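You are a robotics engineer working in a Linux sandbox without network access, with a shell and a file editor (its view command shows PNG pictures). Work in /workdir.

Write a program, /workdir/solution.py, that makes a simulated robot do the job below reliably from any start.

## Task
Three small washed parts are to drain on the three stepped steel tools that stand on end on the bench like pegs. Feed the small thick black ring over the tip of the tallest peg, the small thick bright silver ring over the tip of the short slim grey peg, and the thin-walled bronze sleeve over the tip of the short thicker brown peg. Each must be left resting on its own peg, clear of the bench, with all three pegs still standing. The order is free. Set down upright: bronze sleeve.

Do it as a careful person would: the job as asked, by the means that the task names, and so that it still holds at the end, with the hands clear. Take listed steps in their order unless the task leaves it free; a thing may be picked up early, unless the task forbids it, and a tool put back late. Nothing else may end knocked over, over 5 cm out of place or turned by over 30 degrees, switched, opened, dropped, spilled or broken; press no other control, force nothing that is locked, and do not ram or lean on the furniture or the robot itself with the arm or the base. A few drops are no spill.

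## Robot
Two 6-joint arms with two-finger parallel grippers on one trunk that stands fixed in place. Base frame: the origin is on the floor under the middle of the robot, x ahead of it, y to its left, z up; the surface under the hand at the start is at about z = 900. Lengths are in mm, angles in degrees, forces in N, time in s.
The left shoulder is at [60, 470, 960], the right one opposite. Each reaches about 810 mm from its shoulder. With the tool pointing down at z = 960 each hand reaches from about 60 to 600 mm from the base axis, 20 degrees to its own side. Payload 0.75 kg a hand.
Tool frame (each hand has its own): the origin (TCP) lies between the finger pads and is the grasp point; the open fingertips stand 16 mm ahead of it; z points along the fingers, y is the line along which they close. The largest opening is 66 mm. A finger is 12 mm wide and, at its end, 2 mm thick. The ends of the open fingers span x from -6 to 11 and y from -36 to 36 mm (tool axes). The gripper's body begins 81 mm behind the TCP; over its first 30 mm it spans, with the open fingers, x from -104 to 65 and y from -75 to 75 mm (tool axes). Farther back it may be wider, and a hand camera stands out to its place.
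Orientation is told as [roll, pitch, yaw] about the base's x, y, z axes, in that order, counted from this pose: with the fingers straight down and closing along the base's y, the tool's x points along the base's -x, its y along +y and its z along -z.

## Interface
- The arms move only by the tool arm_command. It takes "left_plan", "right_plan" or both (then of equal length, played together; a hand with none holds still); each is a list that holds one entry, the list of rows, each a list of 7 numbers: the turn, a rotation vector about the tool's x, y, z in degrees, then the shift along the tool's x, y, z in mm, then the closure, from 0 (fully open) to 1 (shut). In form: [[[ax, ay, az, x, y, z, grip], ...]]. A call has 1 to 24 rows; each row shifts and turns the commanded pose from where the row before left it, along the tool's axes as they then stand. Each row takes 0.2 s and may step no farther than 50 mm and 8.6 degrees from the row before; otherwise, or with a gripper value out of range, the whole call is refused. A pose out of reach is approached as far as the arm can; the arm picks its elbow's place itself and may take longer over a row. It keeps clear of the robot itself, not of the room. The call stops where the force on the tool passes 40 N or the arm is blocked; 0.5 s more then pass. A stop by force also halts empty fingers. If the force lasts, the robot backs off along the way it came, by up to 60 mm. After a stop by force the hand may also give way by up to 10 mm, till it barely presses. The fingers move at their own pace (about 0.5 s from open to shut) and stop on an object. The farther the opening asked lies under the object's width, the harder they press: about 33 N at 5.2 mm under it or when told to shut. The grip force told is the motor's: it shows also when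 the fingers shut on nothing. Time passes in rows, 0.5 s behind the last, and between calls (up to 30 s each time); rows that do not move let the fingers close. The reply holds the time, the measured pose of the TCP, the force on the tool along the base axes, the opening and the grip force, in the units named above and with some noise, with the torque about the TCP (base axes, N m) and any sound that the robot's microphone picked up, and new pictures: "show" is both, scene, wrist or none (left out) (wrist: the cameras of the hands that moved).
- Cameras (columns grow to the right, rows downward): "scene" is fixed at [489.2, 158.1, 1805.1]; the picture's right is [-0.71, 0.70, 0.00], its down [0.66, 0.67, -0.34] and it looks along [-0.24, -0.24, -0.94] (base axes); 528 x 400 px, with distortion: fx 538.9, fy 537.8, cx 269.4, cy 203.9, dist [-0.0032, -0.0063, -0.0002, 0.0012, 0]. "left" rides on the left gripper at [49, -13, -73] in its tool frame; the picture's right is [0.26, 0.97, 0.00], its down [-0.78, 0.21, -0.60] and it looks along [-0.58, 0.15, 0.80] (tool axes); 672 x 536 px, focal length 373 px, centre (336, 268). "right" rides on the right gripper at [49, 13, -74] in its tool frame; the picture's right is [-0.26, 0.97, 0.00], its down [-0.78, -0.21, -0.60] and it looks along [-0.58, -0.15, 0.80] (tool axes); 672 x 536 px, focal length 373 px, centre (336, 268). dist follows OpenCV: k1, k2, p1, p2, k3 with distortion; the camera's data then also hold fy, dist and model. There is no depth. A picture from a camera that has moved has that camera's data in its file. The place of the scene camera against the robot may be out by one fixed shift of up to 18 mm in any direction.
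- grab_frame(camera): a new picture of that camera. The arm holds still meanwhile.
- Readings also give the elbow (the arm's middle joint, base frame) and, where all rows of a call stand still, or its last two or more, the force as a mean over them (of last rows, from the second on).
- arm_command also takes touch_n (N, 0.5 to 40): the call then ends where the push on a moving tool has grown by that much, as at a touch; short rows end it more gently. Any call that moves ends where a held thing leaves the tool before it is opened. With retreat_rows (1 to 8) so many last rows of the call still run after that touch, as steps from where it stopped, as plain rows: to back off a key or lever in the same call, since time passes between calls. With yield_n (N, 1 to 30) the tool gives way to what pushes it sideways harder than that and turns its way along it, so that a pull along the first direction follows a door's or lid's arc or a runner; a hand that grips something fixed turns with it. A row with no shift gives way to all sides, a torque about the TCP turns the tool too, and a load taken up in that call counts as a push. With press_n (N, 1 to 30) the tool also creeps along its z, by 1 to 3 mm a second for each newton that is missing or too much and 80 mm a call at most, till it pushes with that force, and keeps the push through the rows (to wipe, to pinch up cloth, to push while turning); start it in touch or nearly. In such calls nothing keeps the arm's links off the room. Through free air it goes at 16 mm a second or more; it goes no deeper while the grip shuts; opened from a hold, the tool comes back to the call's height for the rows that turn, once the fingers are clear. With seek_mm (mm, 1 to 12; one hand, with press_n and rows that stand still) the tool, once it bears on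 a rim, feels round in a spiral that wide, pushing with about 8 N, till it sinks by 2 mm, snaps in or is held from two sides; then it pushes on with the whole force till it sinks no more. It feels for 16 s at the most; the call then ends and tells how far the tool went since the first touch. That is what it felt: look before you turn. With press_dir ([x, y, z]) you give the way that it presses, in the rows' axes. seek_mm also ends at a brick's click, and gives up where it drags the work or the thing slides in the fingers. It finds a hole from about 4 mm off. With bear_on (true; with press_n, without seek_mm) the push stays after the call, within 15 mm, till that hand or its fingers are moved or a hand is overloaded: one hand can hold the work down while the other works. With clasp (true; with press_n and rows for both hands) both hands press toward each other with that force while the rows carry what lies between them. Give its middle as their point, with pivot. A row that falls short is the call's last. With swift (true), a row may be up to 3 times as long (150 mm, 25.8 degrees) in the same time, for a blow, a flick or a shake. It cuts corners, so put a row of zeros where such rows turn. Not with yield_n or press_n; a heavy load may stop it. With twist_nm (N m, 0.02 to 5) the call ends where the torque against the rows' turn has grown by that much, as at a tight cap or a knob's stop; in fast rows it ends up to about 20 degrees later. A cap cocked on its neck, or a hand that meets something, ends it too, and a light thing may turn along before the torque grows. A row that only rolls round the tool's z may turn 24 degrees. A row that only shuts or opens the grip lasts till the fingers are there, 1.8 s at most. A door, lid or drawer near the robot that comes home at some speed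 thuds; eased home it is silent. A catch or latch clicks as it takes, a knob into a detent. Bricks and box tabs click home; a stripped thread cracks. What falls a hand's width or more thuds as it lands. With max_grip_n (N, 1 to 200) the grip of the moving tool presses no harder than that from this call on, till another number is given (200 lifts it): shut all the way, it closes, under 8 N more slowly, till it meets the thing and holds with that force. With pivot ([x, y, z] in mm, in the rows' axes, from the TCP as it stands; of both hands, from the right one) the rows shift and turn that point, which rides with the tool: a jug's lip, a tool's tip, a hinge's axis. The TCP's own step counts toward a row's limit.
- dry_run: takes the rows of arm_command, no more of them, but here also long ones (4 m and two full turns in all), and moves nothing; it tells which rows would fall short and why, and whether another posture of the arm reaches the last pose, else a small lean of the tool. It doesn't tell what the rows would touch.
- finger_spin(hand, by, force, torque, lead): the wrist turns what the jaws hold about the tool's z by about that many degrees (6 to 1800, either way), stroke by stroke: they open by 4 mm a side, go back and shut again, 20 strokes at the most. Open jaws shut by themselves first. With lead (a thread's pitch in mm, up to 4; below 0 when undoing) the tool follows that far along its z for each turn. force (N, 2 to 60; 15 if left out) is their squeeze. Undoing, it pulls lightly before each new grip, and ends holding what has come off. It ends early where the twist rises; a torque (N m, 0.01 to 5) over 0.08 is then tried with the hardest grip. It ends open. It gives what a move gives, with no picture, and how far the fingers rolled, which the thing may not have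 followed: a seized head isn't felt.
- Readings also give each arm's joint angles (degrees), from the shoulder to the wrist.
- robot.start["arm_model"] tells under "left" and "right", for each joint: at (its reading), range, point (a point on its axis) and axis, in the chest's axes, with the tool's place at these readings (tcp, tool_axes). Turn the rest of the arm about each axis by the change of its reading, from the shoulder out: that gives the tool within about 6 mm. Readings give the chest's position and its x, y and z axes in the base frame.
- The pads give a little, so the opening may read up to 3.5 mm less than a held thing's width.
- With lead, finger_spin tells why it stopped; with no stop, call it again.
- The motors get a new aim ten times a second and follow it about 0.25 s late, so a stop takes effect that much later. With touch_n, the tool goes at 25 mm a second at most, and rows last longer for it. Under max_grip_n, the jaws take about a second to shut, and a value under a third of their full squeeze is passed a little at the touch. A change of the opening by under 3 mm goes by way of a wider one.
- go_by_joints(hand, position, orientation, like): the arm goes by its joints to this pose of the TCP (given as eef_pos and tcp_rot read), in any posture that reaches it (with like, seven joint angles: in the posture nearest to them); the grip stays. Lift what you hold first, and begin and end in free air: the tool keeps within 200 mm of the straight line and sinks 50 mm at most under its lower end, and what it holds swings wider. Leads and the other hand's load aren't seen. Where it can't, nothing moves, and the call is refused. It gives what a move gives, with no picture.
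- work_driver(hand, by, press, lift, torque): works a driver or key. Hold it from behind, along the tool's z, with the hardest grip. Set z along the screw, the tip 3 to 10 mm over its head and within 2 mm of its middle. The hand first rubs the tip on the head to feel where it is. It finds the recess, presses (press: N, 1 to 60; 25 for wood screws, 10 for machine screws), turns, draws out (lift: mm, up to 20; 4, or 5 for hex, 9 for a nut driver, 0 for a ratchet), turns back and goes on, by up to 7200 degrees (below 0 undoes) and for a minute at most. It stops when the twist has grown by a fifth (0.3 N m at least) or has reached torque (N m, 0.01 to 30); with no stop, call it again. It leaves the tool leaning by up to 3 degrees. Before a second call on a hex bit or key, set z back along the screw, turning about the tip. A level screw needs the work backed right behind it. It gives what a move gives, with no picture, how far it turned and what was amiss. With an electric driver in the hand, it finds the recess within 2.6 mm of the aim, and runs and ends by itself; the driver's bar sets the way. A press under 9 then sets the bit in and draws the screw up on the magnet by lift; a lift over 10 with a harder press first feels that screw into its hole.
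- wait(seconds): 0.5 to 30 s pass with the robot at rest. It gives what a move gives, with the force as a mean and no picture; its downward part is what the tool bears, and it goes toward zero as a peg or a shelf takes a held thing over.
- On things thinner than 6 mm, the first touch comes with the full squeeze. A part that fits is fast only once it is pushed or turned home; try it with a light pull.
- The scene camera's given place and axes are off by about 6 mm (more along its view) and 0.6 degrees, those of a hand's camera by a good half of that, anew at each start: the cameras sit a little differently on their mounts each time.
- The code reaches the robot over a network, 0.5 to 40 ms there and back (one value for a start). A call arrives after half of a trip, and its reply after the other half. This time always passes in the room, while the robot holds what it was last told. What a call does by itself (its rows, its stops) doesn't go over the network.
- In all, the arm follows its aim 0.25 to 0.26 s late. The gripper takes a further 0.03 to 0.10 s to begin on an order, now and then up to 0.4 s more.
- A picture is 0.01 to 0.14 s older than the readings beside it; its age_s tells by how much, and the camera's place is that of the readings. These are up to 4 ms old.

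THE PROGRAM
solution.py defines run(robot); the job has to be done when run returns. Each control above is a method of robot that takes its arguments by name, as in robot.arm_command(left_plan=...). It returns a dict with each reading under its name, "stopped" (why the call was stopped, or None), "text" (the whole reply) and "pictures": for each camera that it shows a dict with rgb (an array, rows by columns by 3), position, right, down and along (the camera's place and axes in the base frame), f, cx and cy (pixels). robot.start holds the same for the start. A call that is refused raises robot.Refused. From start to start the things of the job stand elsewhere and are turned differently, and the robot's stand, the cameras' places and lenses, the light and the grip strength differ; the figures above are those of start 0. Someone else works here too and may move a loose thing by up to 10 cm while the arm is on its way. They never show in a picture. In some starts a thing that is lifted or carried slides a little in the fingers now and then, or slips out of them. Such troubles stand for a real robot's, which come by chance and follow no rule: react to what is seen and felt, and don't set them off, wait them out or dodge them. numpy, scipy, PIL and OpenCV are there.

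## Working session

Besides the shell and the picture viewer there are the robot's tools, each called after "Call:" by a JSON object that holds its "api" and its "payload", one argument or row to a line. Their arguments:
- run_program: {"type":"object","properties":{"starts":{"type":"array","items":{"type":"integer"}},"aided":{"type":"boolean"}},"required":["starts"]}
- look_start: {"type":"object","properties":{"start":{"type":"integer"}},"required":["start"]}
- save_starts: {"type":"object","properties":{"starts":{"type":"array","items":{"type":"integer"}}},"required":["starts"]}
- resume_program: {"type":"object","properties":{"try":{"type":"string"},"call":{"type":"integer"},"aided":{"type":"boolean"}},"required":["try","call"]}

Start 0 reads:
time: 0.0
left_eef_pos: [262.7, 124.3, 1179.9]
left_tcp_rot: [0.6, 0.3, -0.1]
left_ft_force: [0.3, -0.1, 0.2]
left_wrist_torque: [-0.04, -0.03, 0.0]
left_width: 66.1
left_grip_force: 0.0
left_joint angles: [59.6, 16.7, 0.0, 43.4, 0.0, 120.6, 59.5]
left_elbow: [131.9, 345.9, 1230.0]
right_eef_pos: [272.1, -101.1, 1178.6]
right_tcp_rot: [-0.4, 0.2, 0.1]
right_ft_force: [0.7, 1.8, 1.8]
right_wrist_torque: [-0.06, 0.04, -0.04]
right_width: 66.1
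right_grip_force: 0.1
right_joint angles: [60.1, 25.2, 0.0, 29.8, 0.0, 125.5, 60.0]
right_elbow: [150.0, -313.1, 1205.8]
chest position: [0.1, 0.0, 960.0]
chest axes: [[1.0, -0.0002, 0.0], [0.0002, 1.0, 0.0], [0.0, 0.0, 1.0]]
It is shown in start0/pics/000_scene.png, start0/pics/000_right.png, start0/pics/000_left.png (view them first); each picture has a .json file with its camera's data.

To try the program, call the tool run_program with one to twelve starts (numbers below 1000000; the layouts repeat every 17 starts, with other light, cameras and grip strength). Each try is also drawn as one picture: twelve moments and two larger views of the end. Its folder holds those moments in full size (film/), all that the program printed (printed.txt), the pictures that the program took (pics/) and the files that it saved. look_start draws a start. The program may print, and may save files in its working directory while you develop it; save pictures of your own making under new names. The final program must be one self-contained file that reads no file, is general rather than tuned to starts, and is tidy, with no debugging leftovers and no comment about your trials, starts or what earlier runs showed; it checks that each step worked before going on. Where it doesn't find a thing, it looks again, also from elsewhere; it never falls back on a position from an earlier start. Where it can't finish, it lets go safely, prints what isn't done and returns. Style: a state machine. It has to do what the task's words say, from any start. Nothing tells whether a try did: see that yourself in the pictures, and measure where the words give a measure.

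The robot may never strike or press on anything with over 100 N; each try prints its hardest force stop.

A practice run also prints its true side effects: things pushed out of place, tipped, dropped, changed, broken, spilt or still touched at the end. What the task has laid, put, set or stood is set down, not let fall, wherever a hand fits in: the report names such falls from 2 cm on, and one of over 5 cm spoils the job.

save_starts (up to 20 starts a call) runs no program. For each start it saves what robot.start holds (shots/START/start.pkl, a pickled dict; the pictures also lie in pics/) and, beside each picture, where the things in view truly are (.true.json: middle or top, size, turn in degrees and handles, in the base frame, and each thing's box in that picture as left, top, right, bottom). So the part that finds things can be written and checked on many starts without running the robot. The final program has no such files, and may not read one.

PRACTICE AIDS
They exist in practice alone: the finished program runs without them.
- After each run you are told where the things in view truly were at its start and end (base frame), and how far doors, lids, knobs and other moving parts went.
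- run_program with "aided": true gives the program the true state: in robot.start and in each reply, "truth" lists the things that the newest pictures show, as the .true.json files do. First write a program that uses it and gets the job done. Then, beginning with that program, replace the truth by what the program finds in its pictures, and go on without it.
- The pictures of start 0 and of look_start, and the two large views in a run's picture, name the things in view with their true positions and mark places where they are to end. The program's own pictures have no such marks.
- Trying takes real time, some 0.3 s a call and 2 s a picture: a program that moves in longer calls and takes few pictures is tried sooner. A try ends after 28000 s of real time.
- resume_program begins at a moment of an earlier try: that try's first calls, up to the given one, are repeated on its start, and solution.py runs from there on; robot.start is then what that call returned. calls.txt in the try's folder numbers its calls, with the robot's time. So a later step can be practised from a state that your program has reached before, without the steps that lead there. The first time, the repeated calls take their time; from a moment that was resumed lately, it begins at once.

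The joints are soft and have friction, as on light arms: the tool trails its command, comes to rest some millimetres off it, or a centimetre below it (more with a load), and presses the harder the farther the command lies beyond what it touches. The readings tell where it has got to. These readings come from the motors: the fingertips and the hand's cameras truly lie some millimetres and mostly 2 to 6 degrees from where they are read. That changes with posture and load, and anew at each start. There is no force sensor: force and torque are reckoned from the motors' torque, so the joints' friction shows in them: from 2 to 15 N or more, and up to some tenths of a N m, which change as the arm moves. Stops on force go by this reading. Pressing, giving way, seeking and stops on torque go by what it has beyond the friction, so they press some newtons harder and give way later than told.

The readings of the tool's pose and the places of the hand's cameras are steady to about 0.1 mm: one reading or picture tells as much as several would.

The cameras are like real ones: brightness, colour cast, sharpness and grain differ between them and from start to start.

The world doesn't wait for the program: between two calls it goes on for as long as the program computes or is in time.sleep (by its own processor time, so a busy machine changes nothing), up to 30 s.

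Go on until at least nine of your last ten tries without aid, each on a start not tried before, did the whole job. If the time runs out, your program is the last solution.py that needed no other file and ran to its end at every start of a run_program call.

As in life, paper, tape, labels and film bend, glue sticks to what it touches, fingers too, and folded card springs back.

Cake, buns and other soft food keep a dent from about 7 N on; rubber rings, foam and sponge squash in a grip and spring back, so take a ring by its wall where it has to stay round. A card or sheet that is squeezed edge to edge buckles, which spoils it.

```bash
cd /workdir && ls -laR . | head -50 && cat start0/pics/*.json && nproc && python3 -c "import cv2, scipy, numpy; print(cv2.__version__, scipy.__version__, numpy.__version__)"
```

```text
.:
total 16
drwxr-xr-x  4 agent agent 4096 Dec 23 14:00 .
drwxr-xr-x 22 root  root  4096 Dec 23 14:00 ..
drwxr-xr-x  2 agent agent 4096 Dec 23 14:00 pics
drwxr-xr-x  3 agent agent 4096 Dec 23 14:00 start0

./pics:
total 8
drwxr-xr-x 2 agent agent 4096 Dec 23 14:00 .
drwxr-xr-x 4 agent agent 4096 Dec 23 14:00 ..

./start0:
total 12
drwxr-xr-x 3 agent agent 4096 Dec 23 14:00 .
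drwxr-xr-x 4 agent agent 4096 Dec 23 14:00 ..
drwxr-xr-x 2 agent agent 4096 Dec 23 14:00 pics

./start0/pics:
total 1188
drwxr-xr-x 2 agent agent   4096 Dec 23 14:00 .
drwxr-xr-x 3 agent agent   4096 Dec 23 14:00 ..
-rw-r--r-- 1 agent agent    195 Jan  1  1970 000_left.json
-rw-r--r-- 1 agent agent 432051 Jan  1  1970 000_left.png
-rw-r--r-- 1 agent agent    197 Jan  1  1970 000_right.json
-rw-r--r-- 1 agent agent 460683 Jan  1  1970 000_right.png
-rw-r--r-- 1 agent agent    274 Jan  1  1970 000_scene.json
-rw-r--r-- 1 agent agent 296472 Jan  1  1970 000_scene.png
{"position": [213.2, 110.1, 1252.7], "right": [-0.2545, 0.967, 0.0123], "down": [0.7787, 0.1973, 0.5955], "along": [0.5735, 0.1611, -0.8033], "f": 372.7, "cx": 336.0, "cy": 268.0, "age_s": 0.135}{"position": [224.2, -89.3, 1252.3], "right": [0.2549, 0.9669, -0.0073], "down": [0.7776, -0.2006, 0.5958], "along": [0.5746, -0.1575, -0.803], "f": 372.7, "cx": 336.0, "cy": 268.0, "age_s": 0.134}{"position": [489.2, 158.1, 1805.1], "right": [-0.7102, 0.704, 0.0], "down": [0.661, 0.6668, -0.3442], "along": [-0.2423, -0.2444, -0.9389], "f": 538.9, "cx": 269.4, "cy": 203.9, "fy": 537.8, "dist": [-0.0032, -0.0063, -0.0002, 0.0012, 0], "model": "radial", "age_s": 0.109}2
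4.12.0 1.16.1 2.3.5
```

View /workdir/start0/pics/000_scene.png

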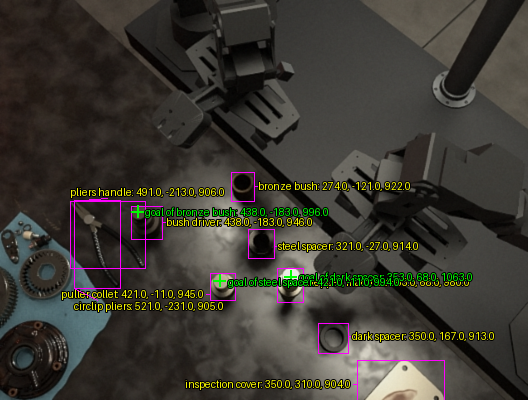

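View /workdir/start0/pics/000_right.png

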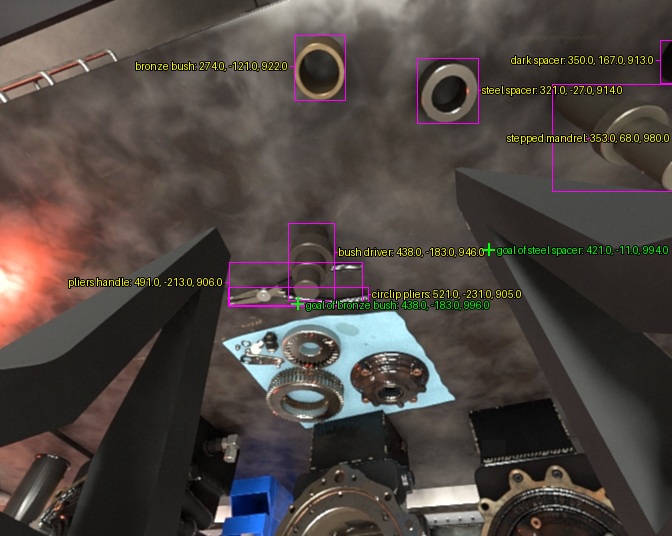

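View /workdir/start0/pics/000_left.png

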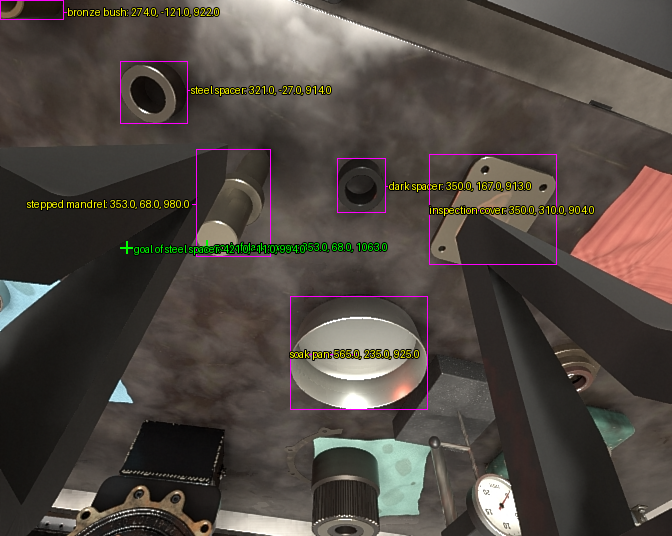

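Call:
{"api": "save_starts", "payload": {
  "starts": [0,1,2,3,4,5,6,7,8,9,10,11,12,13,14,15,16]
}}

```text
shots/0: start.pkl, pics/000_scene.true.json, pics/000_right.true.json, pics/000_left.true.json
shots/1: start.pkl, pics/000_scene.true.json, pics/000_right.true.json, pics/000_left.true.json
shots/2: start.pkl, pics/000_scene.true.json, pics/000_right.true.json, pics/000_left.true.json
shots/3: start.pkl, pics/000_scene.true.json, pics/000_right.true.json, pics/000_left.true.json
shots/4: start.pkl, pics/000_scene.true.json, pics/000_right.true.json, pics/000_left.true.json
shots/5: start.pkl, pics/000_scene.true.json, pics/000_right.true.json, pics/000_left.true.json
shots/6: start.pkl, pics/000_scene.true.json, pics/000_right.true.json, pics/000_left.true.json
shots/7: start.pkl, pics/000_scene.true.json, pics/000_right.true.json, pics/000_left.true.json
shots/8: start.pkl, pics/000_scene.true.json, pics/000_right.true.json, pics/000_left.true.json
shots/9: start.pkl, pics/000_scene.true.json, pics/000_right.true.json, pics/000_left.true.json
shots/10: start.pkl, pics/000_scene.true.json, pics/000_right.true.json, pics/000_left.true.json
shots/11: start.pkl, pics/000_scene.true.json, pics/000_right.true.json, pics/000_left.true.json
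shots/12: start.pkl, pics/000_scene.true.json, pics/000_right.true.json, pics/000_left.true.json
shots/13: start.pkl, pics/000_scene.true.json, pics/000_right.true.json, pics/000_left.true.json
shots/14: start.pkl, pics/000_scene.true.json, pics/000_right.true.json, pics/000_left.true.json
shots/15: start.pkl, pics/000_scene.true.json, pics/000_right.true.json, pics/000_left.true.json
shots/16: start.pkl, pics/000_scene.true.json, pics/000_right.true.json, pics/000_left.true.json
```

```bash
cd /workdir && ls -R shots/0 && cat shots/0/pics/000_scene.true.json && python3 -c "
import pickle
d=pickle.load(open('shots/0/start.pkl','rb'))
for k,v in d.items():
    if k=='pictures':
        for c,p in v.items(): print(c,{a:(b if a!='rgb' else b.shape) for a,b in p.items()})
    else: print(k,repr(v))
"
```

```text
shots/0:
pics
start.pkl

shots/0/pics:
000_left.json
000_left.png
000_left.true.json
000_right.json
000_right.png
000_right.true.json
000_scene.json
000_scene.png
000_scene.true.json
{"time_s": 0.0, "things": [{"name": "dark spacer", "centre": [350.0, 167.0, 913.0], "size": [47.0, 47.0, 27.0], "yaw": -74.0, "tilt": 0, "foot_top_z": [900.0, 927.0], "box": [318, 323, 348, 353]}, {"name": "stepped mandrel", "centre": [353.0, 68.0, 980.0], "size": [38.0, 37.0, 160.0], "yaw": -156.0, "tilt": 0, "foot_top_z": [900.0, 1060.0], "box": [277, 268, 303, 302]}, {"name": "steel spacer", "centre": [321.0, -27.0, 914.0], "size": [46.0, 46.0, 28.0], "yaw": 150.0, "tilt": 0, "foot_top_z": [900.0, 928.0], "box": [248, 229, 274, 258]}, {"name": "puller collet", "centre": [421.0, -11.0, 945.0], "size": [38.0, 37.0, 91.0], "yaw": -61.0, "tilt": 0, "foot_top_z": [900.0, 991.0], "box": [210, 273, 235, 300]}, {"name": "bronze bush", "centre": [274.0, -121.0, 922.0], "size": [40.0, 40.0, 45.0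], "yaw": 27.0, "tilt": 0, "foot_top_z": [900.0, 945.0], "box": [231, 172, 254, 201]}, {"name": "bush driver", "centre": [438.0, -183.0, 946.0], "size": [47.0, 46.0, 93.0], "yaw": 37.0, "tilt": 0, "foot_top_z": [900.0, 993.0], "box": [131, 206, 162, 239]}, {"name": "inspection cover", "centre": [350.0, 310.0, 904.0], "size": [90.0, 120.0, 8.0], "yaw": -90.0, "tilt": 0, "foot_top_z": [900.0, 908.0], "box": [357, 360, 444, 409]}, {"name": "pliers handle", "centre": [491.0, -213.0, 906.0], "moves": "turns", "axis": [0.0, 0.0, -1.0], "pivot": [503.0, -271.0, 905.0], "now": -0.0, "shut_open": [0.0, 14.0], "box": [70, 201, 145, 268]}, {"name": "circlip pliers", "centre": [521.0, -231.0, 905.0], "size": [180.0, 54.0, 14.0], "yaw": -90.0, "tilt": 0, "foot_top_z": [898.0, 912.0], "box": [74, 200, 120, 288]}, {"name": "soak pan", "centre": [565.0, 235.0, 925.0], "size": [170.0, 166.0, 50.0], "yaw": -90.0, "tilt": 0, "foot_top_z": [900.0, 950.0]}]}stopped None
text 'time: 0.0\nleft_eef_pos: [262.7, 124.3, 1179.9]\nleft_tcp_rot: [0.6, 0.3, -0.1]\nleft_ft_force: [0.3, -0.1, 0.2]\nleft_wrist_torque: [-0.04, -0.03, 0.0]\nleft_width: 66.1\nleft_grip_force: 0.0\nleft_joint angles: [59.6, 16.7, 0.0, 43.4, 0.0, 120.6, 59.5]\nleft_elbow: [131.9, 345.9, 1230.0]\nright_eef_pos: [272.1, -101.1, 1178.6]\nright_tcp_rot: [-0.4, 0.2, 0.1]\nright_ft_force: [0.7, 1.8, 1.8]\nright_wrist_torque: [-0.06, 0.04, -0.04]\nright_width: 66.1\nright_grip_force: 0.1\nright_joint angles: [60.1, 25.2, 0.0, 29.8, 0.0, 125.5, 60.0]\nright_elbow: [150.0, -313.1, 1205.8]\nchest position: [0.1, 0.0, 960.0]\nchest axes: [[1.0, -0.0002, 0.0], [0.0002, 1.0, 0.0], [0.0, 0.0, 1.0]]'
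time 0.0
left_eef_pos [262.7, 124.3, 1179.9]
left_tcp_rot [0.6, 0.3, -0.1]
left_ft_force [0.3, -0.1, 0.2]
left_wrist_torque [-0.04, -0.03, 0.0]
left_width 66.1
left_grip_force 0.0
left_joint angles [59.6, 16.7, 0.0, 43.4, 0.0, 120.6, 59.5]
left_elbow [131.9, 345.9, 1230.0]
right_eef_pos [272.1, -101.1, 1178.6]
right_tcp_rot [-0.4, 0.2, 0.1]
right_ft_force [0.7, 1.8, 1.8]
right_wrist_torque [-0.06, 0.04, -0.04]
right_width 66.1
right_grip_force 0.1
right_joint angles [60.1, 25.2, 0.0, 29.8, 0.0, 125.5, 60.0]
right_elbow [150.0, -313.1, 1205.8]
chest position [0.1, 0.0, 960.0]
chest axes [[1.0, -0.0002, 0.0], [0.0002, 1.0, 0.0], [0.0, 0.0, 1.0]]
scene {'position': array([ 489.2,  158.1, 1805.1]), 'right': array([-0.7102,  0.704 ,  0.    ]), 'down': array([ 0.661 ,  0.6668, -0.3442]), 'along': array([-0.2423, -0.2444, -0.9389]), 'f': 538.9, 'cx': 269.4, 'cy': 203.9, 'fy': 537.8, 'dist': array([-0.0032, -0.0063, -0.0002,  0.0012,  0.    ]), 'model': 'radial', 'age_s': 0.109, 'rgb': (400, 528, 3)}
right {'position': array([ 224.2,  -89.3, 1252.3]), 'right': array([ 0.2549,  0.9669, -0.0073]), 'down': array([ 0.7776, -0.2006,  0.5958]), 'along': array([ 0.5746, -0.1575, -0.803 ]), 'f': 372.7, 'cx': 336.0, 'cy': 268.0, 'age_s': 0.134, 'rgb': (536, 672, 3)}
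left {'position': array([ 213.2,  110.1, 1252.7]), 'right': array([-0.2545,  0.967 ,  0.0123]), 'down': array([0.7787, 0.1973, 0.5955]), 'along': array([ 0.5735,  0.1611, -0.8033]), 'f': 372.7, 'cx': 336.0, 'cy': 268.0, 'age_s': 0.135, 'rgb': (536, 672, 3)}
arm_model {'left': {'at': [59.63, 16.7, 0.0, 43.43, 0.0, 120.62, 59.52], 'range': [[-175.0, 175.0], [-104.0, 70.0], [0.0, 0.0], [2.0, 178.0], [-175.0, 175.0], [-105.0, 126.0], [-175.0, 175.0]], 'point': [[60.0, 470.0, -48.0], [60.0, 470.0, 0.0], [60.0, 470.0, 0.0], [132.4, 346.4, 270.2], [220.1, 196.8, 369.9], [263.9, 122.0, 419.7], [263.2, 123.1, 314.9]], 'axis': [[0.0, 0.0, -1.0], [0.8628, 0.5056, 0.0], [0.0, 0.0, 0.0], [0.8628, 0.5056, 0.0], [-0.4384, 0.7482, -0.4981], [0.8628, 0.5055, 0.0], [0.0066, -0.0112, 0.9999]], 'slides': [False, False, False, False, False, False, False], 'tcp': [262.7, 124.2, 219.9], 'tool_axes': [[-1.0, 0.0012, 0.0058], [0.0013, 0.9999, 0.0112], [-0.0058, 0.0112, -0.9999]]}, 'right': {'at': [60.09, 25.2, 0.0, 29.77, 0.04, 125.53, 59.97], 'range': [[-175.0, 175.0], [-104.0, 70.0], [0.0, 0.0], [2.0, 178.0], [-175.0, 175.0], [-105.0, 126.0], [-175.0, 175.0]], 'point': [[60.0, -470.0, -48.1], [60.0, -470.0, 0.0], [60.0, -470.0, 0.0], [150.5, -312.6, 246.1], [232.2, -170.6, 360.9], [273.0, -99.6, 418.3], [272.5, -100.4, 313.6]], 'axis': [[0.0, 0.0, 1.0], [-0.8668, 0.4986, 0.0], [0.0, 0.0, 0.0], [-0.8668, 0.4986, 0.0], [0.4082, 0.7098, 0.5741], [-0.867, 0.4983, 0.0005], [-0.0048, -0.0073, -1.0]], 'slides': [False, False, False, False, False, False, False], 'tcp': [272.1, -101.1, 218.6], 'tool_axes': [[-1.0, -0.0017, 0.004], [-0.0018, 1.0, -0.0073], [-0.004, -0.0073, -1.0]]}}
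```

```bash
cd /workdir && cat > tab.py <<'E'
import json,pickle,sys
N=['dark spacer','stepped mandrel','steel spacer','puller collet','bronze bush','bush driver']
for s in map(int,sys.argv[1:]):
    T={}
    for c in ('scene','left','right'):
        for t in json.load(open(f'shots/{s}/pics/000_{c}.true.json'))['things']:
            T.setdefault(t['name'],t)
    d=pickle.load(open(f'shots/{s}/start.pkl','rb'))
    print('==',s,d['left_eef_pos'],d['right_eef_pos'],d['chest position'],d['pictures']['scene']['position'],d['pictures']['scene']['along'],d['pictures']['scene']['rgb'].shape,d['pictures']['left']['f'],d['pictures']['left']['rgb'].shape)
    for n in N:
        t=T.get(n); print('  ',n,t and (t['centre'],t['size'],t['tilt'],t['foot_top_z']))
    print('   other',[(n,t['centre'][:2]) for n,t in T.items() if n not in N])
E
python3 tab.py $(seq 0 16)
python3 -c "
from PIL import Image
for k,ss in enumerate([range(0,6),range(6,12),range(12,17)]):
    im=Image.new('RGB',(528*3,400*2))
    for i,s in enumerate(ss):
        im.paste(Image.open(f'shots/{s}/pics/000_scene.png'),(528*(i%3),400*(i//3)))
    im.save(f'pics/sc{k}.png')
"
```

```text
== 0 [262.7, 124.3, 1179.9] [272.1, -101.1, 1178.6] [0.1, 0.0, 960.0] [ 489.2  158.1 1805.1] [-0.2423 -0.2444 -0.9389] (400, 528, 3) 372.7 (536, 672, 3)
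   dark spacer ([350.0, 167.0, 913.0], [47.0, 47.0, 27.0], 0, [900.0, 927.0])
   stepped mandrel ([353.0, 68.0, 980.0], [38.0, 37.0, 160.0], 0, [900.0, 1060.0])
   steel spacer ([321.0, -27.0, 914.0], [46.0, 46.0, 28.0], 0, [900.0, 928.0])
   puller collet ([421.0, -11.0, 945.0], [38.0, 37.0, 91.0], 0, [900.0, 991.0])
   bronze bush ([274.0, -121.0, 922.0], [40.0, 40.0, 45.0], 0, [900.0, 945.0])
   bush driver ([438.0, -183.0, 946.0], [47.0, 46.0, 93.0], 0, [900.0, 993.0])
   other [('inspection cover', [350.0, 310.0]), ('pliers handle', [491.0, -213.0]), ('circlip pliers', [521.0, -231.0]), ('soak pan', [565.0, 235.0])]
== 1 [300.8, 470.2, 1176.5] [251.7, -143.9, 1180.7] [-0.1, -0.0, 959.9] [  66.9  379.7 1868.7] [ 0.2457 -0.431  -0.8683] (400, 528, 3) 372.7 (536, 672, 3)
   dark spacer ([341.0, 176.0, 913.0], [47.0, 47.0, 27.0], 0, [900.0, 927.0])
   stepped mandrel ([497.0, 7.0, 980.0], [38.0, 37.0, 160.0], 0, [900.0, 1060.0])
   steel spacer ([302.0, 7.0, 914.0], [46.0, 46.0, 28.0], 0, [900.0, 928.0])
   puller collet ([396.0, 1.0, 945.0], [38.0, 37.0, 91.0], 0, [900.0, 991.0])
   bronze bush ([369.0, -175.0, 922.0], [40.0, 40.0, 45.0], 0, [900.0, 945.0])
   bush driver ([429.0, -103.0, 946.0], [47.0, 46.0, 93.0], 0, [900.0, 993.0])
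   other [('red shop rag', [396.0, 521.0]), ('inspection cover', [400.0, 310.0]), ('gauge needle', [652.0, 417.0]), ('oil seal', [580.0, 530.0]), ('seal carrier', [580.0, 530.0]), ('pliers handle', [541.0, -213.0]), ('wire brush', [380.0, 820.0]), ('gauge lifter', [680.0, 391.0]), ('circlip pliers', [571.0, -231.0])]
== 2 [300.3, 469.7, 1178.6] [245.8, -382.6, 1182.0] [0.2, 0.1, 960.0] [ 575.3   91.7 2004.2] [-0.3508 -0.1226 -0.9284] (400, 528, 3) 372.7 (536, 672, 3)
   dark spacer ([286.0, -120.0, 913.0], [47.0, 47.0, 27.0], 0, [900.0, 927.0])
   stepped mandrel ([353.0, -11.0, 980.0], [38.0, 37.0, 160.0], 0, [900.0, 1060.0])
   steel spacer ([451.0, -246.0, 914.0], [46.0, 46.0, 28.0], 0, [900.0, 928.0])
   puller collet ([415.0, -160.0, 945.0], [38.0, 37.0, 91.0], 0, [900.0, 991.0])
   bronze bush ([283.0, -364.0, 922.0], [40.0, 40.0, 45.0], 0, [900.0, 945.0])
   bush driver ([367.0, -465.0, 946.0], [47.0, 46.0, 93.0], 0, [900.0, 993.0])
   other [('red shop rag', [346.0, 471.0]), ('gauge needle', [602.0, 367.0]), ('oil seal', [530.0, 480.0]), ('inspection cover', [350.0, 260.0]), ('seal carrier', [530.0, 480.0]), ('wire brush', [330.0, 770.0]), ('pliers handle', [491.0, -263.0]), ('gauge lifter', [630.0, 341.0]), ('press ram', [680.0, 580.0]), ('circlip pliers', [521.0, -281.0])]
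== 3 [300.7, 469.7, 1176.9] [309.5, -281.5, 1180.8] [-0.2, 0.1, 960.1] [ -99.6  114.9 1945.8] [ 0.4199 -0.0189 -0.9074] (400, 528, 3) 372.7 (536, 672, 3)
   dark spacer ([368.0, 96.0, 913.0], [47.0, 47.0, 27.0], 0, [900.0, 927.0])
   stepped mandrel ([263.0, -12.0, 980.0], [38.0, 37.0, 160.0], 0, [900.0, 1060.0])
   steel spacer ([448.0, -152.0, 914.0], [46.0, 46.0, 28.0], 0, [900.0, 928.0])
   puller collet ([428.0, -69.0, 945.0], [38.0, 37.0, 91.0], 0, [900.0, 991.0])
   bronze bush ([346.0, -358.0, 922.0], [40.0, 40.0, 45.0], 0, [900.0, 945.0])
   bush driver ([427.0, -256.0, 946.0], [47.0, 46.0, 93.0], 0, [900.0, 993.0])
   other [('red shop rag', [346.0, 521.0]), ('inspection cover', [350.0, 310.0]), ('gauge needle', [602.0, 417.0]), ('pliers handle', [491.0, -213.0]), ('oil seal', [530.0, 530.0]), ('circlip pliers', [521.0, -231.0]), ('seal carrier', [530.0, 530.0]), ('gauge lifter', [630.0, 391.0]), ('neutral switch', [589.0, -297.0]), ('breather', [592.0, -317.0])]
== 4 [300.8, 470.3, 1176.1] [305.1, -286.7, 1180.7] [-0.1, 0.0, 960.1] [ 282.7  222.3 2004.8] [ 0.0105 -0.3479 -0.9375] (400, 528, 3) 372.7 (536, 672, 3)
   dark spacer ([350.0, 114.0, 913.0], [47.0, 47.0, 27.0], 0, [900.0, 927.0])
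   stepped mandrel ([451.0, 40.0, 980.0], [38.0, 37.0, 160.0], 0, [900.0, 1060.0])
   steel spacer ([332.0, -42.0, 914.0], [46.0, 46.0, 28.0], 0, [900.0, 928.0])
   puller collet ([444.0, -270.0, 945.0], [38.0, 37.0, 91.0], 0, [900.0, 991.0])
   bronze bush ([311.0, -235.0, 922.0], [40.0, 40.0, 45.0], 0, [900.0, 945.0])
   bush driver ([413.0, -371.0, 946.0], [47.0, 46.0, 93.0], 0, [900.0, 993.0])
   other [('red shop rag', [346.0, 521.0]), ('inspection cover', [350.0, 310.0]), ('gauge needle', [602.0, 417.0]), ('pliers handle', [491.0, -213.0]), ('oil seal', [530.0, 530.0]), ('seal carrier', [530.0, 530.0]), ('circlip pliers', [521.0, -231.0]), ('gauge lifter', [630.0, 391.0]), ('neutral switch', [589.0, -297.0]), ('breather', [592.0, -317.0])]
== 5 [300.2, 470.6, 1177.4] [285.2, -369.9, 1181.9] [0.2, 0.1, 959.8] [ -16.8  173.3 1992. ] [ 0.3767 -0.1246 -0.9179] (400, 528, 3) 372.7 (536, 672, 3)
   dark spacer ([426.0, 121.0, 913.0], [47.0, 47.0, 27.0], 0, [900.0, 927.0])
   stepped mandrel ([417.0, -76.0, 980.0], [38.0, 37.0, 160.0], 0, [900.0, 1060.0])
   steel spacer ([269.0, -106.0, 914.0], [46.0, 46.0, 28.0], 0, [900.0, 928.0])
   puller collet ([301.0, -287.0, 945.0], [38.0, 37.0, 91.0], 0, [900.0, 991.0])
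   bronze bush ([390.0, -300.0, 922.0], [40.0, 40.0, 45.0], 0, [900.0, 945.0])
   bush driver ([426.0, -380.0, 946.0], [47.0, 46.0, 93.0], 0, [900.0, 993.0])
   other [('red shop rag', [346.0, 521.0]), ('inspection cover', [350.0, 310.0]), ('gauge needle', [602.0, 417.0]), ('oil seal', [530.0, 530.0]), ('seal carrier', [530.0, 530.0]), ('gauge lifter', [630.0, 391.0]), ('pliers handle', [491.0, -212.0]), ('circlip pliers', [521.0, -231.0]), ('wire brush', [330.0, 820.0]), ('neutral switch', [589.0, -296.0])]
== 6 [266.9, 114.6, 1180.2] [256.4, -136.0, 1180.7] [0.0, -0.0, 960.1] [ 629.3  194.6 2122.8] [-0.2782 -0.1777 -0.9439] (400, 528, 3) 372.7 (536, 672, 3)
   dark spacer ([329.0, 136.0, 913.0], [47.0, 47.0, 27.0], 0, [900.0, 927.0])
   stepped mandrel ([520.0, 29.0, 980.0], [38.0, 37.0, 160.0], 0, [900.0, 1060.0])
   steel spacer ([334.0, 55.0, 914.0], [46.0, 46.0, 28.0], 0, [900.0, 928.0])
   puller collet ([495.0, -66.0, 945.0], [38.0, 37.0, 91.0], 0, [900.0, 991.0])
   bronze bush ([319.0, -72.0, 922.0], [40.0, 40.0, 45.0], 0, [900.0, 945.0])
   bush driver ([487.0, -155.0, 946.0], [47.0, 46.0, 93.0], 0, [900.0, 993.0])
   other [('inspection cover', [400.0, 260.0]), ('pliers handle', [541.0, -263.0]), ('soak pan', [615.0, 185.0]), ('circlip pliers', [571.0, -281.0])]
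== 7 [266.4, 115.1, 1179.6] [300.7, -470.3, 1158.6] [0.1, 0.1, 960.0] [ 468.8   99.7 2282.8] [-0.2094 -0.078  -0.9747] (400, 528, 3) 372.7 (536, 672, 3)
   dark spacer ([265.0, 252.0, 913.0], [47.0, 47.0, 27.0], 0, [900.0, 927.0])
   stepped mandrel ([397.0, 239.0, 980.0], [38.0, 37.0, 160.0], 0, [900.0, 1060.0])
   steel spacer ([411.0, 23.0, 914.0], [46.0, 46.0, 28.0], 0, [900.0, 928.0])
   puller collet ([407.0, 97.0, 945.0], [38.0, 37.0, 91.0], 0, [900.0, 991.0])
   bronze bush ([370.0, -253.0, 922.0], [40.0, 40.0, 45.0], 0, [900.0, 945.0])
   bush driver ([298.0, -209.0, 946.0], [47.0, 46.0, 93.0], 0, [900.0, 993.0])
   other [('bolted input shaft', [635.0, -484.0]), ('inspection cover', [350.0, 410.0]), ('pliers handle', [491.0, -112.0]), ('circlip pliers', [521.0, -131.0])]
== 8 [300.2, 469.8, 1179.1] [306.8, -178.5, 1180.2] [-0.0, 0.2, 960.1] [ 317.3  180.9 1951.9] [-0.0737 -0.2124 -0.9744] (400, 528, 3) 372.7 (536, 672, 3)
   dark spacer ([433.0, 202.0, 913.0], [47.0, 47.0, 27.0], 0, [900.0, 927.0])
   stepped mandrel ([309.0, 40.0, 980.0], [38.0, 37.0, 160.0], 0, [900.0, 1060.0])
   steel spacer ([389.0, -175.0, 914.0], [46.0, 46.0, 28.0], 0, [900.0, 928.0])
   puller collet ([460.0, -57.0, 945.0], [38.0, 37.0, 91.0], 0, [900.0, 991.0])
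   bronze bush ([452.0, -160.0, 922.0], [40.0, 40.0, 45.0], 0, [900.0, 945.0])
   bush driver ([360.0, -247.0, 946.0], [47.0, 46.0, 93.0], 0, [900.0, 993.0])
   other [('red shop rag', [396.0, 571.0]), ('inspection cover', [400.0, 360.0]), ('pliers handle', [541.0, -162.0]), ('gauge needle', [652.0, 467.0]), ('circlip pliers', [571.0, -181.0]), ('oil seal', [580.0, 580.0]), ('seal carrier', [580.0, 580.0]), ('gauge lifter', [680.0, 441.0]), ('neutral switch', [639.0, -246.0]), ('breather', [642.0, -267.0])]
== 9 [300.7, 470.3, 1176.0] [300.7, -186.9, 1179.9] [0.0, 0.2, 960.1] [ 457.9   27.9 1992. ] [-0.0455 -0.0521 -0.9976] (400, 528, 3) 372.7 (536, 672, 3)
   dark spacer ([490.0, 156.0, 913.0], [47.0, 47.0, 27.0], 0, [900.0, 927.0])
   stepped mandrel ([496.0, 38.0, 980.0], [38.0, 37.0, 160.0], 0, [900.0, 1060.0])
   steel spacer ([447.0, -88.0, 914.0], [46.0, 46.0, 28.0], 0, [900.0, 928.0])
   puller collet ([581.0, -36.0, 945.0], [38.0, 37.0, 91.0], 0, [900.0, 991.0])
   bronze bush ([457.0, -315.0, 922.0], [40.0, 40.0, 45.0], 0, [900.0, 945.0])
   bush driver ([563.0, -217.0, 946.0], [47.0, 46.0, 93.0], 0, [900.0, 993.0])
   other [('red shop rag', [496.0, 471.0]), ('inspection cover', [500.0, 260.0]), ('wire brush', [480.0, 770.0]), ('pliers handle', [641.0, -262.0])]
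== 10 [300.7, 469.8, 1178.4] [301.7, -186.6, 1180.2] [-0.1, -0.1, 960.0] [  58.8  -34.8 1875.5] [ 0.2571  0.1314 -0.9574] (400, 528, 3) 372.7 (536, 672, 3)
   dark spacer ([380.0, 93.0, 913.0], [47.0, 47.0, 27.0], 0, [900.0, 927.0])
   stepped mandrel ([430.0, 7.0, 980.0], [38.0, 37.0, 160.0], 0, [900.0, 1060.0])
   steel spacer ([351.0, -111.0, 914.0], [46.0, 46.0, 28.0], 0, [900.0, 928.0])
   puller collet ([451.0, -107.0, 945.0], [38.0, 37.0, 91.0], 0, [900.0, 991.0])
   bronze bush ([256.0, -182.0, 922.0], [40.0, 40.0, 45.0], 0, [900.0, 945.0])
   bush driver ([341.0, -187.0, 946.0], [47.0, 46.0, 93.0], 0, [900.0, 993.0])
   other [('red shop rag', [346.0, 571.0]), ('inspection cover', [350.0, 360.0]), ('gauge needle', [602.0, 467.0]), ('pliers handle', [491.0, -162.0]), ('oil seal', [530.0, 580.0]), ('circlip pliers', [521.0, -181.0]), ('seal carrier', [530.0, 580.0]), ('gauge lifter', [630.0, 441.0]), ('neutral switch', [589.0, -246.0]), ('breather', [592.0, -267.0])]
== 11 [271.8, 102.0, 1178.7] [255.3, -138.1, 1180.7] [-0.2, 0.1, 960.0] [ 404.6 -259.6 1876.7] [-0.0591  0.2694 -0.9612] (400, 528, 3) 372.7 (536, 672, 3)
   dark spacer ([480.0, 252.0, 913.0], [47.0, 47.0, 27.0], 0, [900.0, 927.0])
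   stepped mandrel ([438.0, 97.0, 980.0], [38.0, 37.0, 160.0], 0, [900.0, 1060.0])
   steel spacer ([306.0, 38.0, 914.0], [46.0, 46.0, 28.0], 0, [900.0, 928.0])
   puller collet ([505.0, 32.0, 945.0], [38.0, 37.0, 91.0], 0, [900.0, 991.0])
   bronze bush ([329.0, -150.0, 922.0], [40.0, 40.0, 45.0], 0, [900.0, 945.0])
   bush driver ([394.0, -262.0, 946.0], [47.0, 46.0, 93.0], 0, [900.0, 993.0])
   other [('inspection cover', [400.0, 360.0]), ('pliers handle', [541.0, -163.0]), ('circlip pliers', [571.0, -181.0])]
== 12 [300.4, 470.3, 1177.8] [313.7, -276.8, 1181.5] [0.0, 0.1, 960.0] [ 440.6  129.6 1989.7] [-0.1634 -0.1877 -0.9685] (400, 528, 3) 372.7 (536, 672, 3)
   dark spacer ([373.0, 158.0, 913.0], [47.0, 47.0, 27.0], 0, [900.0, 927.0])
   stepped mandrel ([345.0, -81.0, 980.0], [38.0, 37.0, 160.0], 0, [900.0, 1060.0])
   steel spacer ([295.0, -178.0, 914.0], [46.0, 46.0, 28.0], 0, [900.0, 928.0])
   puller collet ([497.0, -163.0, 945.0], [38.0, 37.0, 91.0], 0, [900.0, 991.0])
   bronze bush ([314.0, -273.0, 922.0], [40.0, 40.0, 45.0], 0, [900.0, 945.0])
   bush driver ([449.0, -298.0, 946.0], [47.0, 46.0, 93.0], 0, [900.0, 993.0])
   other [('red shop rag', [396.0, 471.0]), ('pliers handle', [541.0, -263.0]), ('inspection cover', [400.0, 260.0]), ('oil seal', [580.0, 480.0]), ('wire brush', [380.0, 770.0]), ('circlip pliers', [571.0, -281.0]), ('gauge needle', [652.0, 367.0]), ('seal carrier', [580.0, 480.0]), ('neutral switch', [639.0, -347.0]), ('gauge lifter', [680.0, 341.0])]
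== 13 [306.3, 179.0, 1181.1] [300.5, -470.3, 1157.9] [0.0, -0.0, 960.0] [ 572.3 -208.7 1908.8] [-0.409   0.1607 -0.8983] (400, 528, 3) 372.7 (536, 672, 3)
   dark spacer ([337.0, 272.0, 913.0], [47.0, 47.0, 27.0], 0, [900.0, 927.0])
   stepped mandrel ([316.0, 165.0, 980.0], [38.0, 37.0, 160.0], 0, [900.0, 1060.0])
   steel spacer ([413.0, 49.0, 914.0], [46.0, 46.0, 28.0], 0, [900.0, 928.0])
   puller collet ([413.0, -31.0, 945.0], [38.0, 37.0, 91.0], 0, [900.0, 991.0])
   bronze bush ([264.0, -193.0, 922.0], [40.0, 40.0, 45.0], 0, [900.0, 945.0])
   bush driver ([408.0, -129.0, 946.0], [47.0, 46.0, 93.0], 0, [900.0, 993.0])
   other [('bolted input shaft', [635.0, -384.0]), ('pliers handle', [491.0, -12.0]), ('circlip pliers', [521.0, -31.0]), ('inspection cover', [350.0, 510.0]), ('spanners drawer', [410.0, -550.0])]
== 14 [300.6, 469.6, 1176.8] [303.8, -182.4, 1180.7] [0.2, -0.2, 960.0] [ -92.2  206.6 1930.4] [ 0.3706 -0.0848 -0.9249] (400, 528, 3) 372.7 (536, 672, 3)
   dark spacer ([367.0, 73.0, 913.0], [47.0, 47.0, 27.0], 0, [900.0, 927.0])
   stepped mandrel ([303.0, 80.0, 980.0], [38.0, 37.0, 160.0], 0, [900.0, 1060.0])
   steel spacer ([247.0, -46.0, 914.0], [46.0, 46.0, 28.0], 0, [900.0, 928.0])
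   puller collet ([320.0, 6.0, 945.0], [38.0, 37.0, 91.0], 0, [900.0, 991.0])
   bronze bush ([250.0, -316.0, 922.0], [40.0, 40.0, 45.0], 0, [900.0, 945.0])
   bush driver ([276.0, -162.0, 946.0], [47.0, 46.0, 93.0], 0, [900.0, 993.0])
   other [('red shop rag', [346.0, 521.0]), ('inspection cover', [350.0, 310.0]), ('gauge needle', [602.0, 417.0]), ('pliers handle', [491.0, -212.0]), ('oil seal', [530.0, 530.0]), ('circlip pliers', [521.0, -231.0]), ('seal carrier', [530.0, 530.0]), ('gauge lifter', [630.0, 391.0]), ('neutral switch', [589.0, -296.0]), ('wire brush', [330.0, 820.0])]
== 15 [300.3, 470.2, 1178.3] [254.7, -138.9, 1180.7] [-0.0, -0.1, 959.9] [ 573.4   60.1 1924.5] [-0.3063  0.065  -0.9497] (400, 528, 3) 372.7 (536, 672, 3)
   dark spacer ([407.0, 154.0, 913.0], [47.0, 47.0, 27.0], 0, [900.0, 927.0])
   stepped mandrel ([341.0, 66.0, 980.0], [38.0, 37.0, 160.0], 0, [900.0, 1060.0])
   steel spacer ([329.0, -129.0, 914.0], [46.0, 46.0, 28.0], 0, [900.0, 928.0])
   puller collet ([503.0, 14.0, 945.0], [38.0, 37.0, 91.0], 0, [900.0, 991.0])
   bronze bush ([357.0, -259.0, 922.0], [40.0, 40.0, 45.0], 0, [900.0, 945.0])
   bush driver ([484.0, -196.0, 946.0], [47.0, 46.0, 93.0], 0, [900.0, 993.0])
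   other [('red shop rag', [396.0, 521.0]), ('inspection cover', [400.0, 310.0]), ('gauge needle', [652.0, 417.0]), ('oil seal', [580.0, 530.0]), ('seal carrier', [580.0, 530.0]), ('pliers handle', [541.0, -212.0]), ('wire brush', [380.0, 820.0]), ('gauge lifter', [680.0, 391.0]), ('circlip pliers', [571.0, -231.0])]
== 16 [271.0, 105.7, 1179.8] [306.4, -177.7, 1180.8] [-0.1, 0.1, 959.9] [ 500.4   34.3 2207. ] [-0.2115 -0.0759 -0.9744] (400, 528, 3) 372.7 (536, 672, 3)
   dark spacer ([331.0, 179.0, 913.0], [47.0, 47.0, 27.0], 0, [900.0, 927.0])
   stepped mandrel ([365.0, 35.0, 980.0], [38.0, 37.0, 160.0], 0, [900.0, 1060.0])
   steel spacer ([270.0, 17.0, 914.0], [46.0, 46.0, 28.0], 0, [900.0, 928.0])
   puller collet ([440.0, 2.0, 945.0], [38.0, 37.0, 91.0], 0, [900.0, 991.0])
   bronze bush ([353.0, -147.0, 922.0], [40.0, 40.0, 45.0], 0, [900.0, 945.0])
   bush driver ([411.0, -279.0, 946.0], [47.0, 46.0, 93.0], 0, [900.0, 993.0])
   other [('pliers handle', [491.0, -212.0]), ('circlip pliers', [521.0, -231.0]), ('inspection cover', [350.0, 310.0]), ('neutral switch', [589.0, -296.0]), ('pump drive gear', [611.0, -246.0]), ('soak pan', [565.0, 235.0]), ('pump ring gear', [616.0, -246.0]), ('breather', [592.0, -317.0]), ('washer', [590.0, -338.0]), ('cap nut', [593.0, -352.0])]
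```

View /workdir/pics/sc0.png

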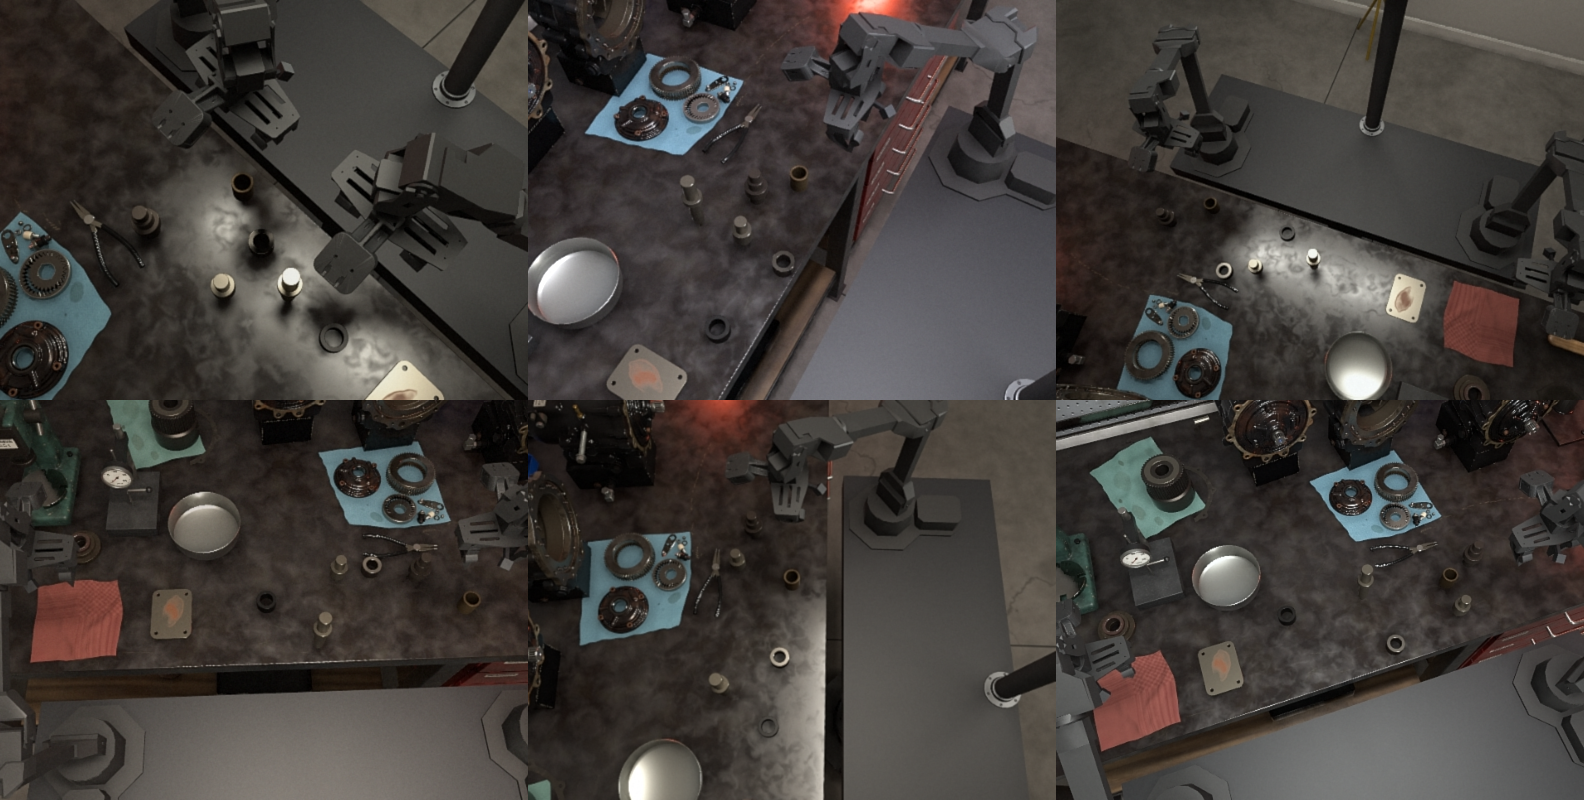

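View /workdir/pics/sc1.png

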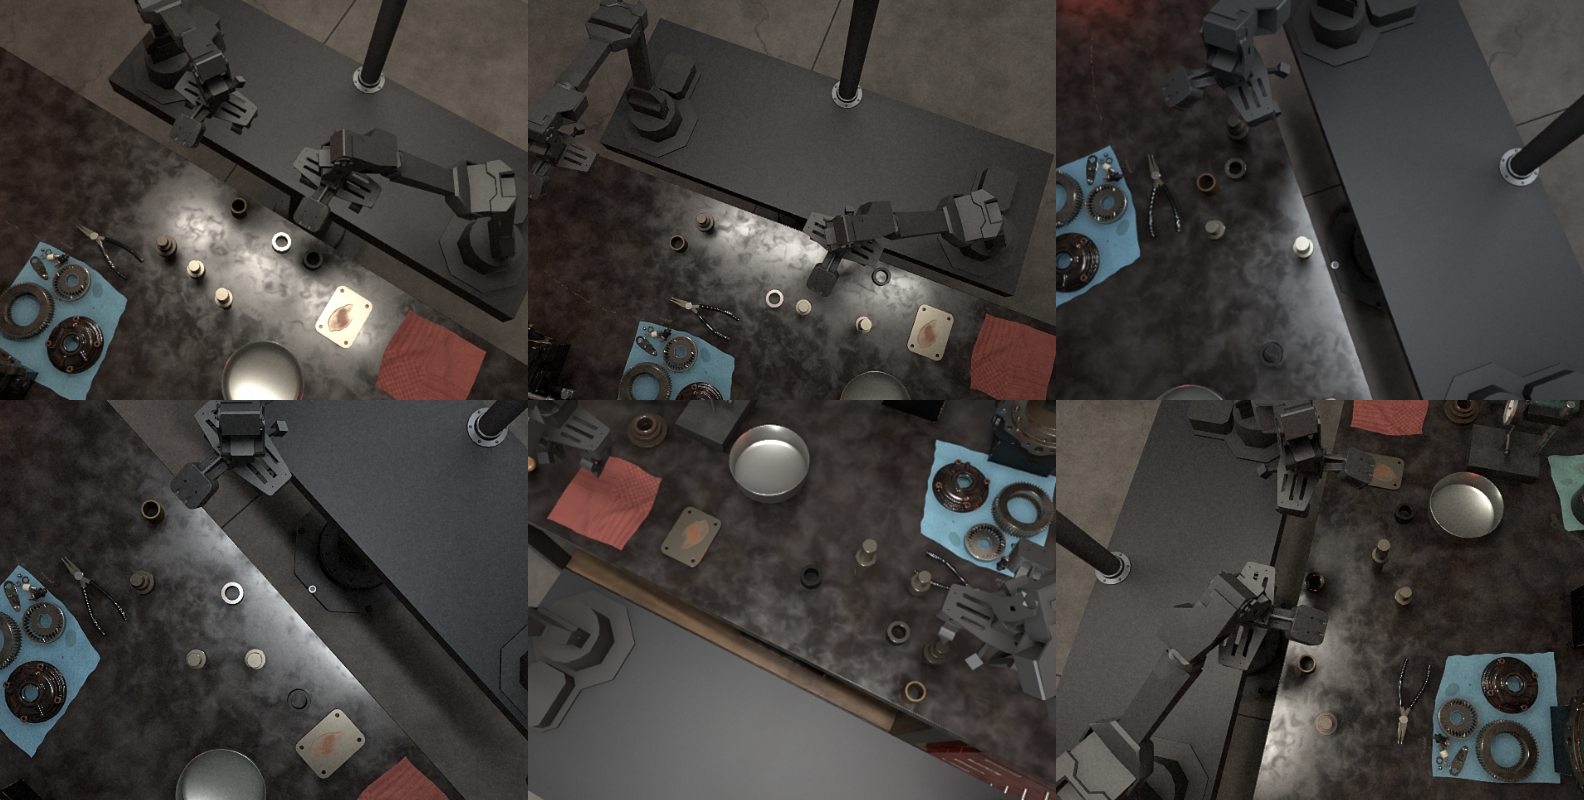

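```bash
cd /workdir && python3 -c "
from PIL import Image
im=Image.new('RGB',(672*3,536*2))
for i,(s,c) in enumerate([(1,'right'),(6,'left'),(8,'right'),(10,'right'),(13,'left'),(14,'right')]):
    im.paste(Image.open(f'shots/{s}/pics/000_{c}.png'),(672*(i%3),536*(i//3)))
im.save('pics/h0.png')
"
```

```text
(no output)
```

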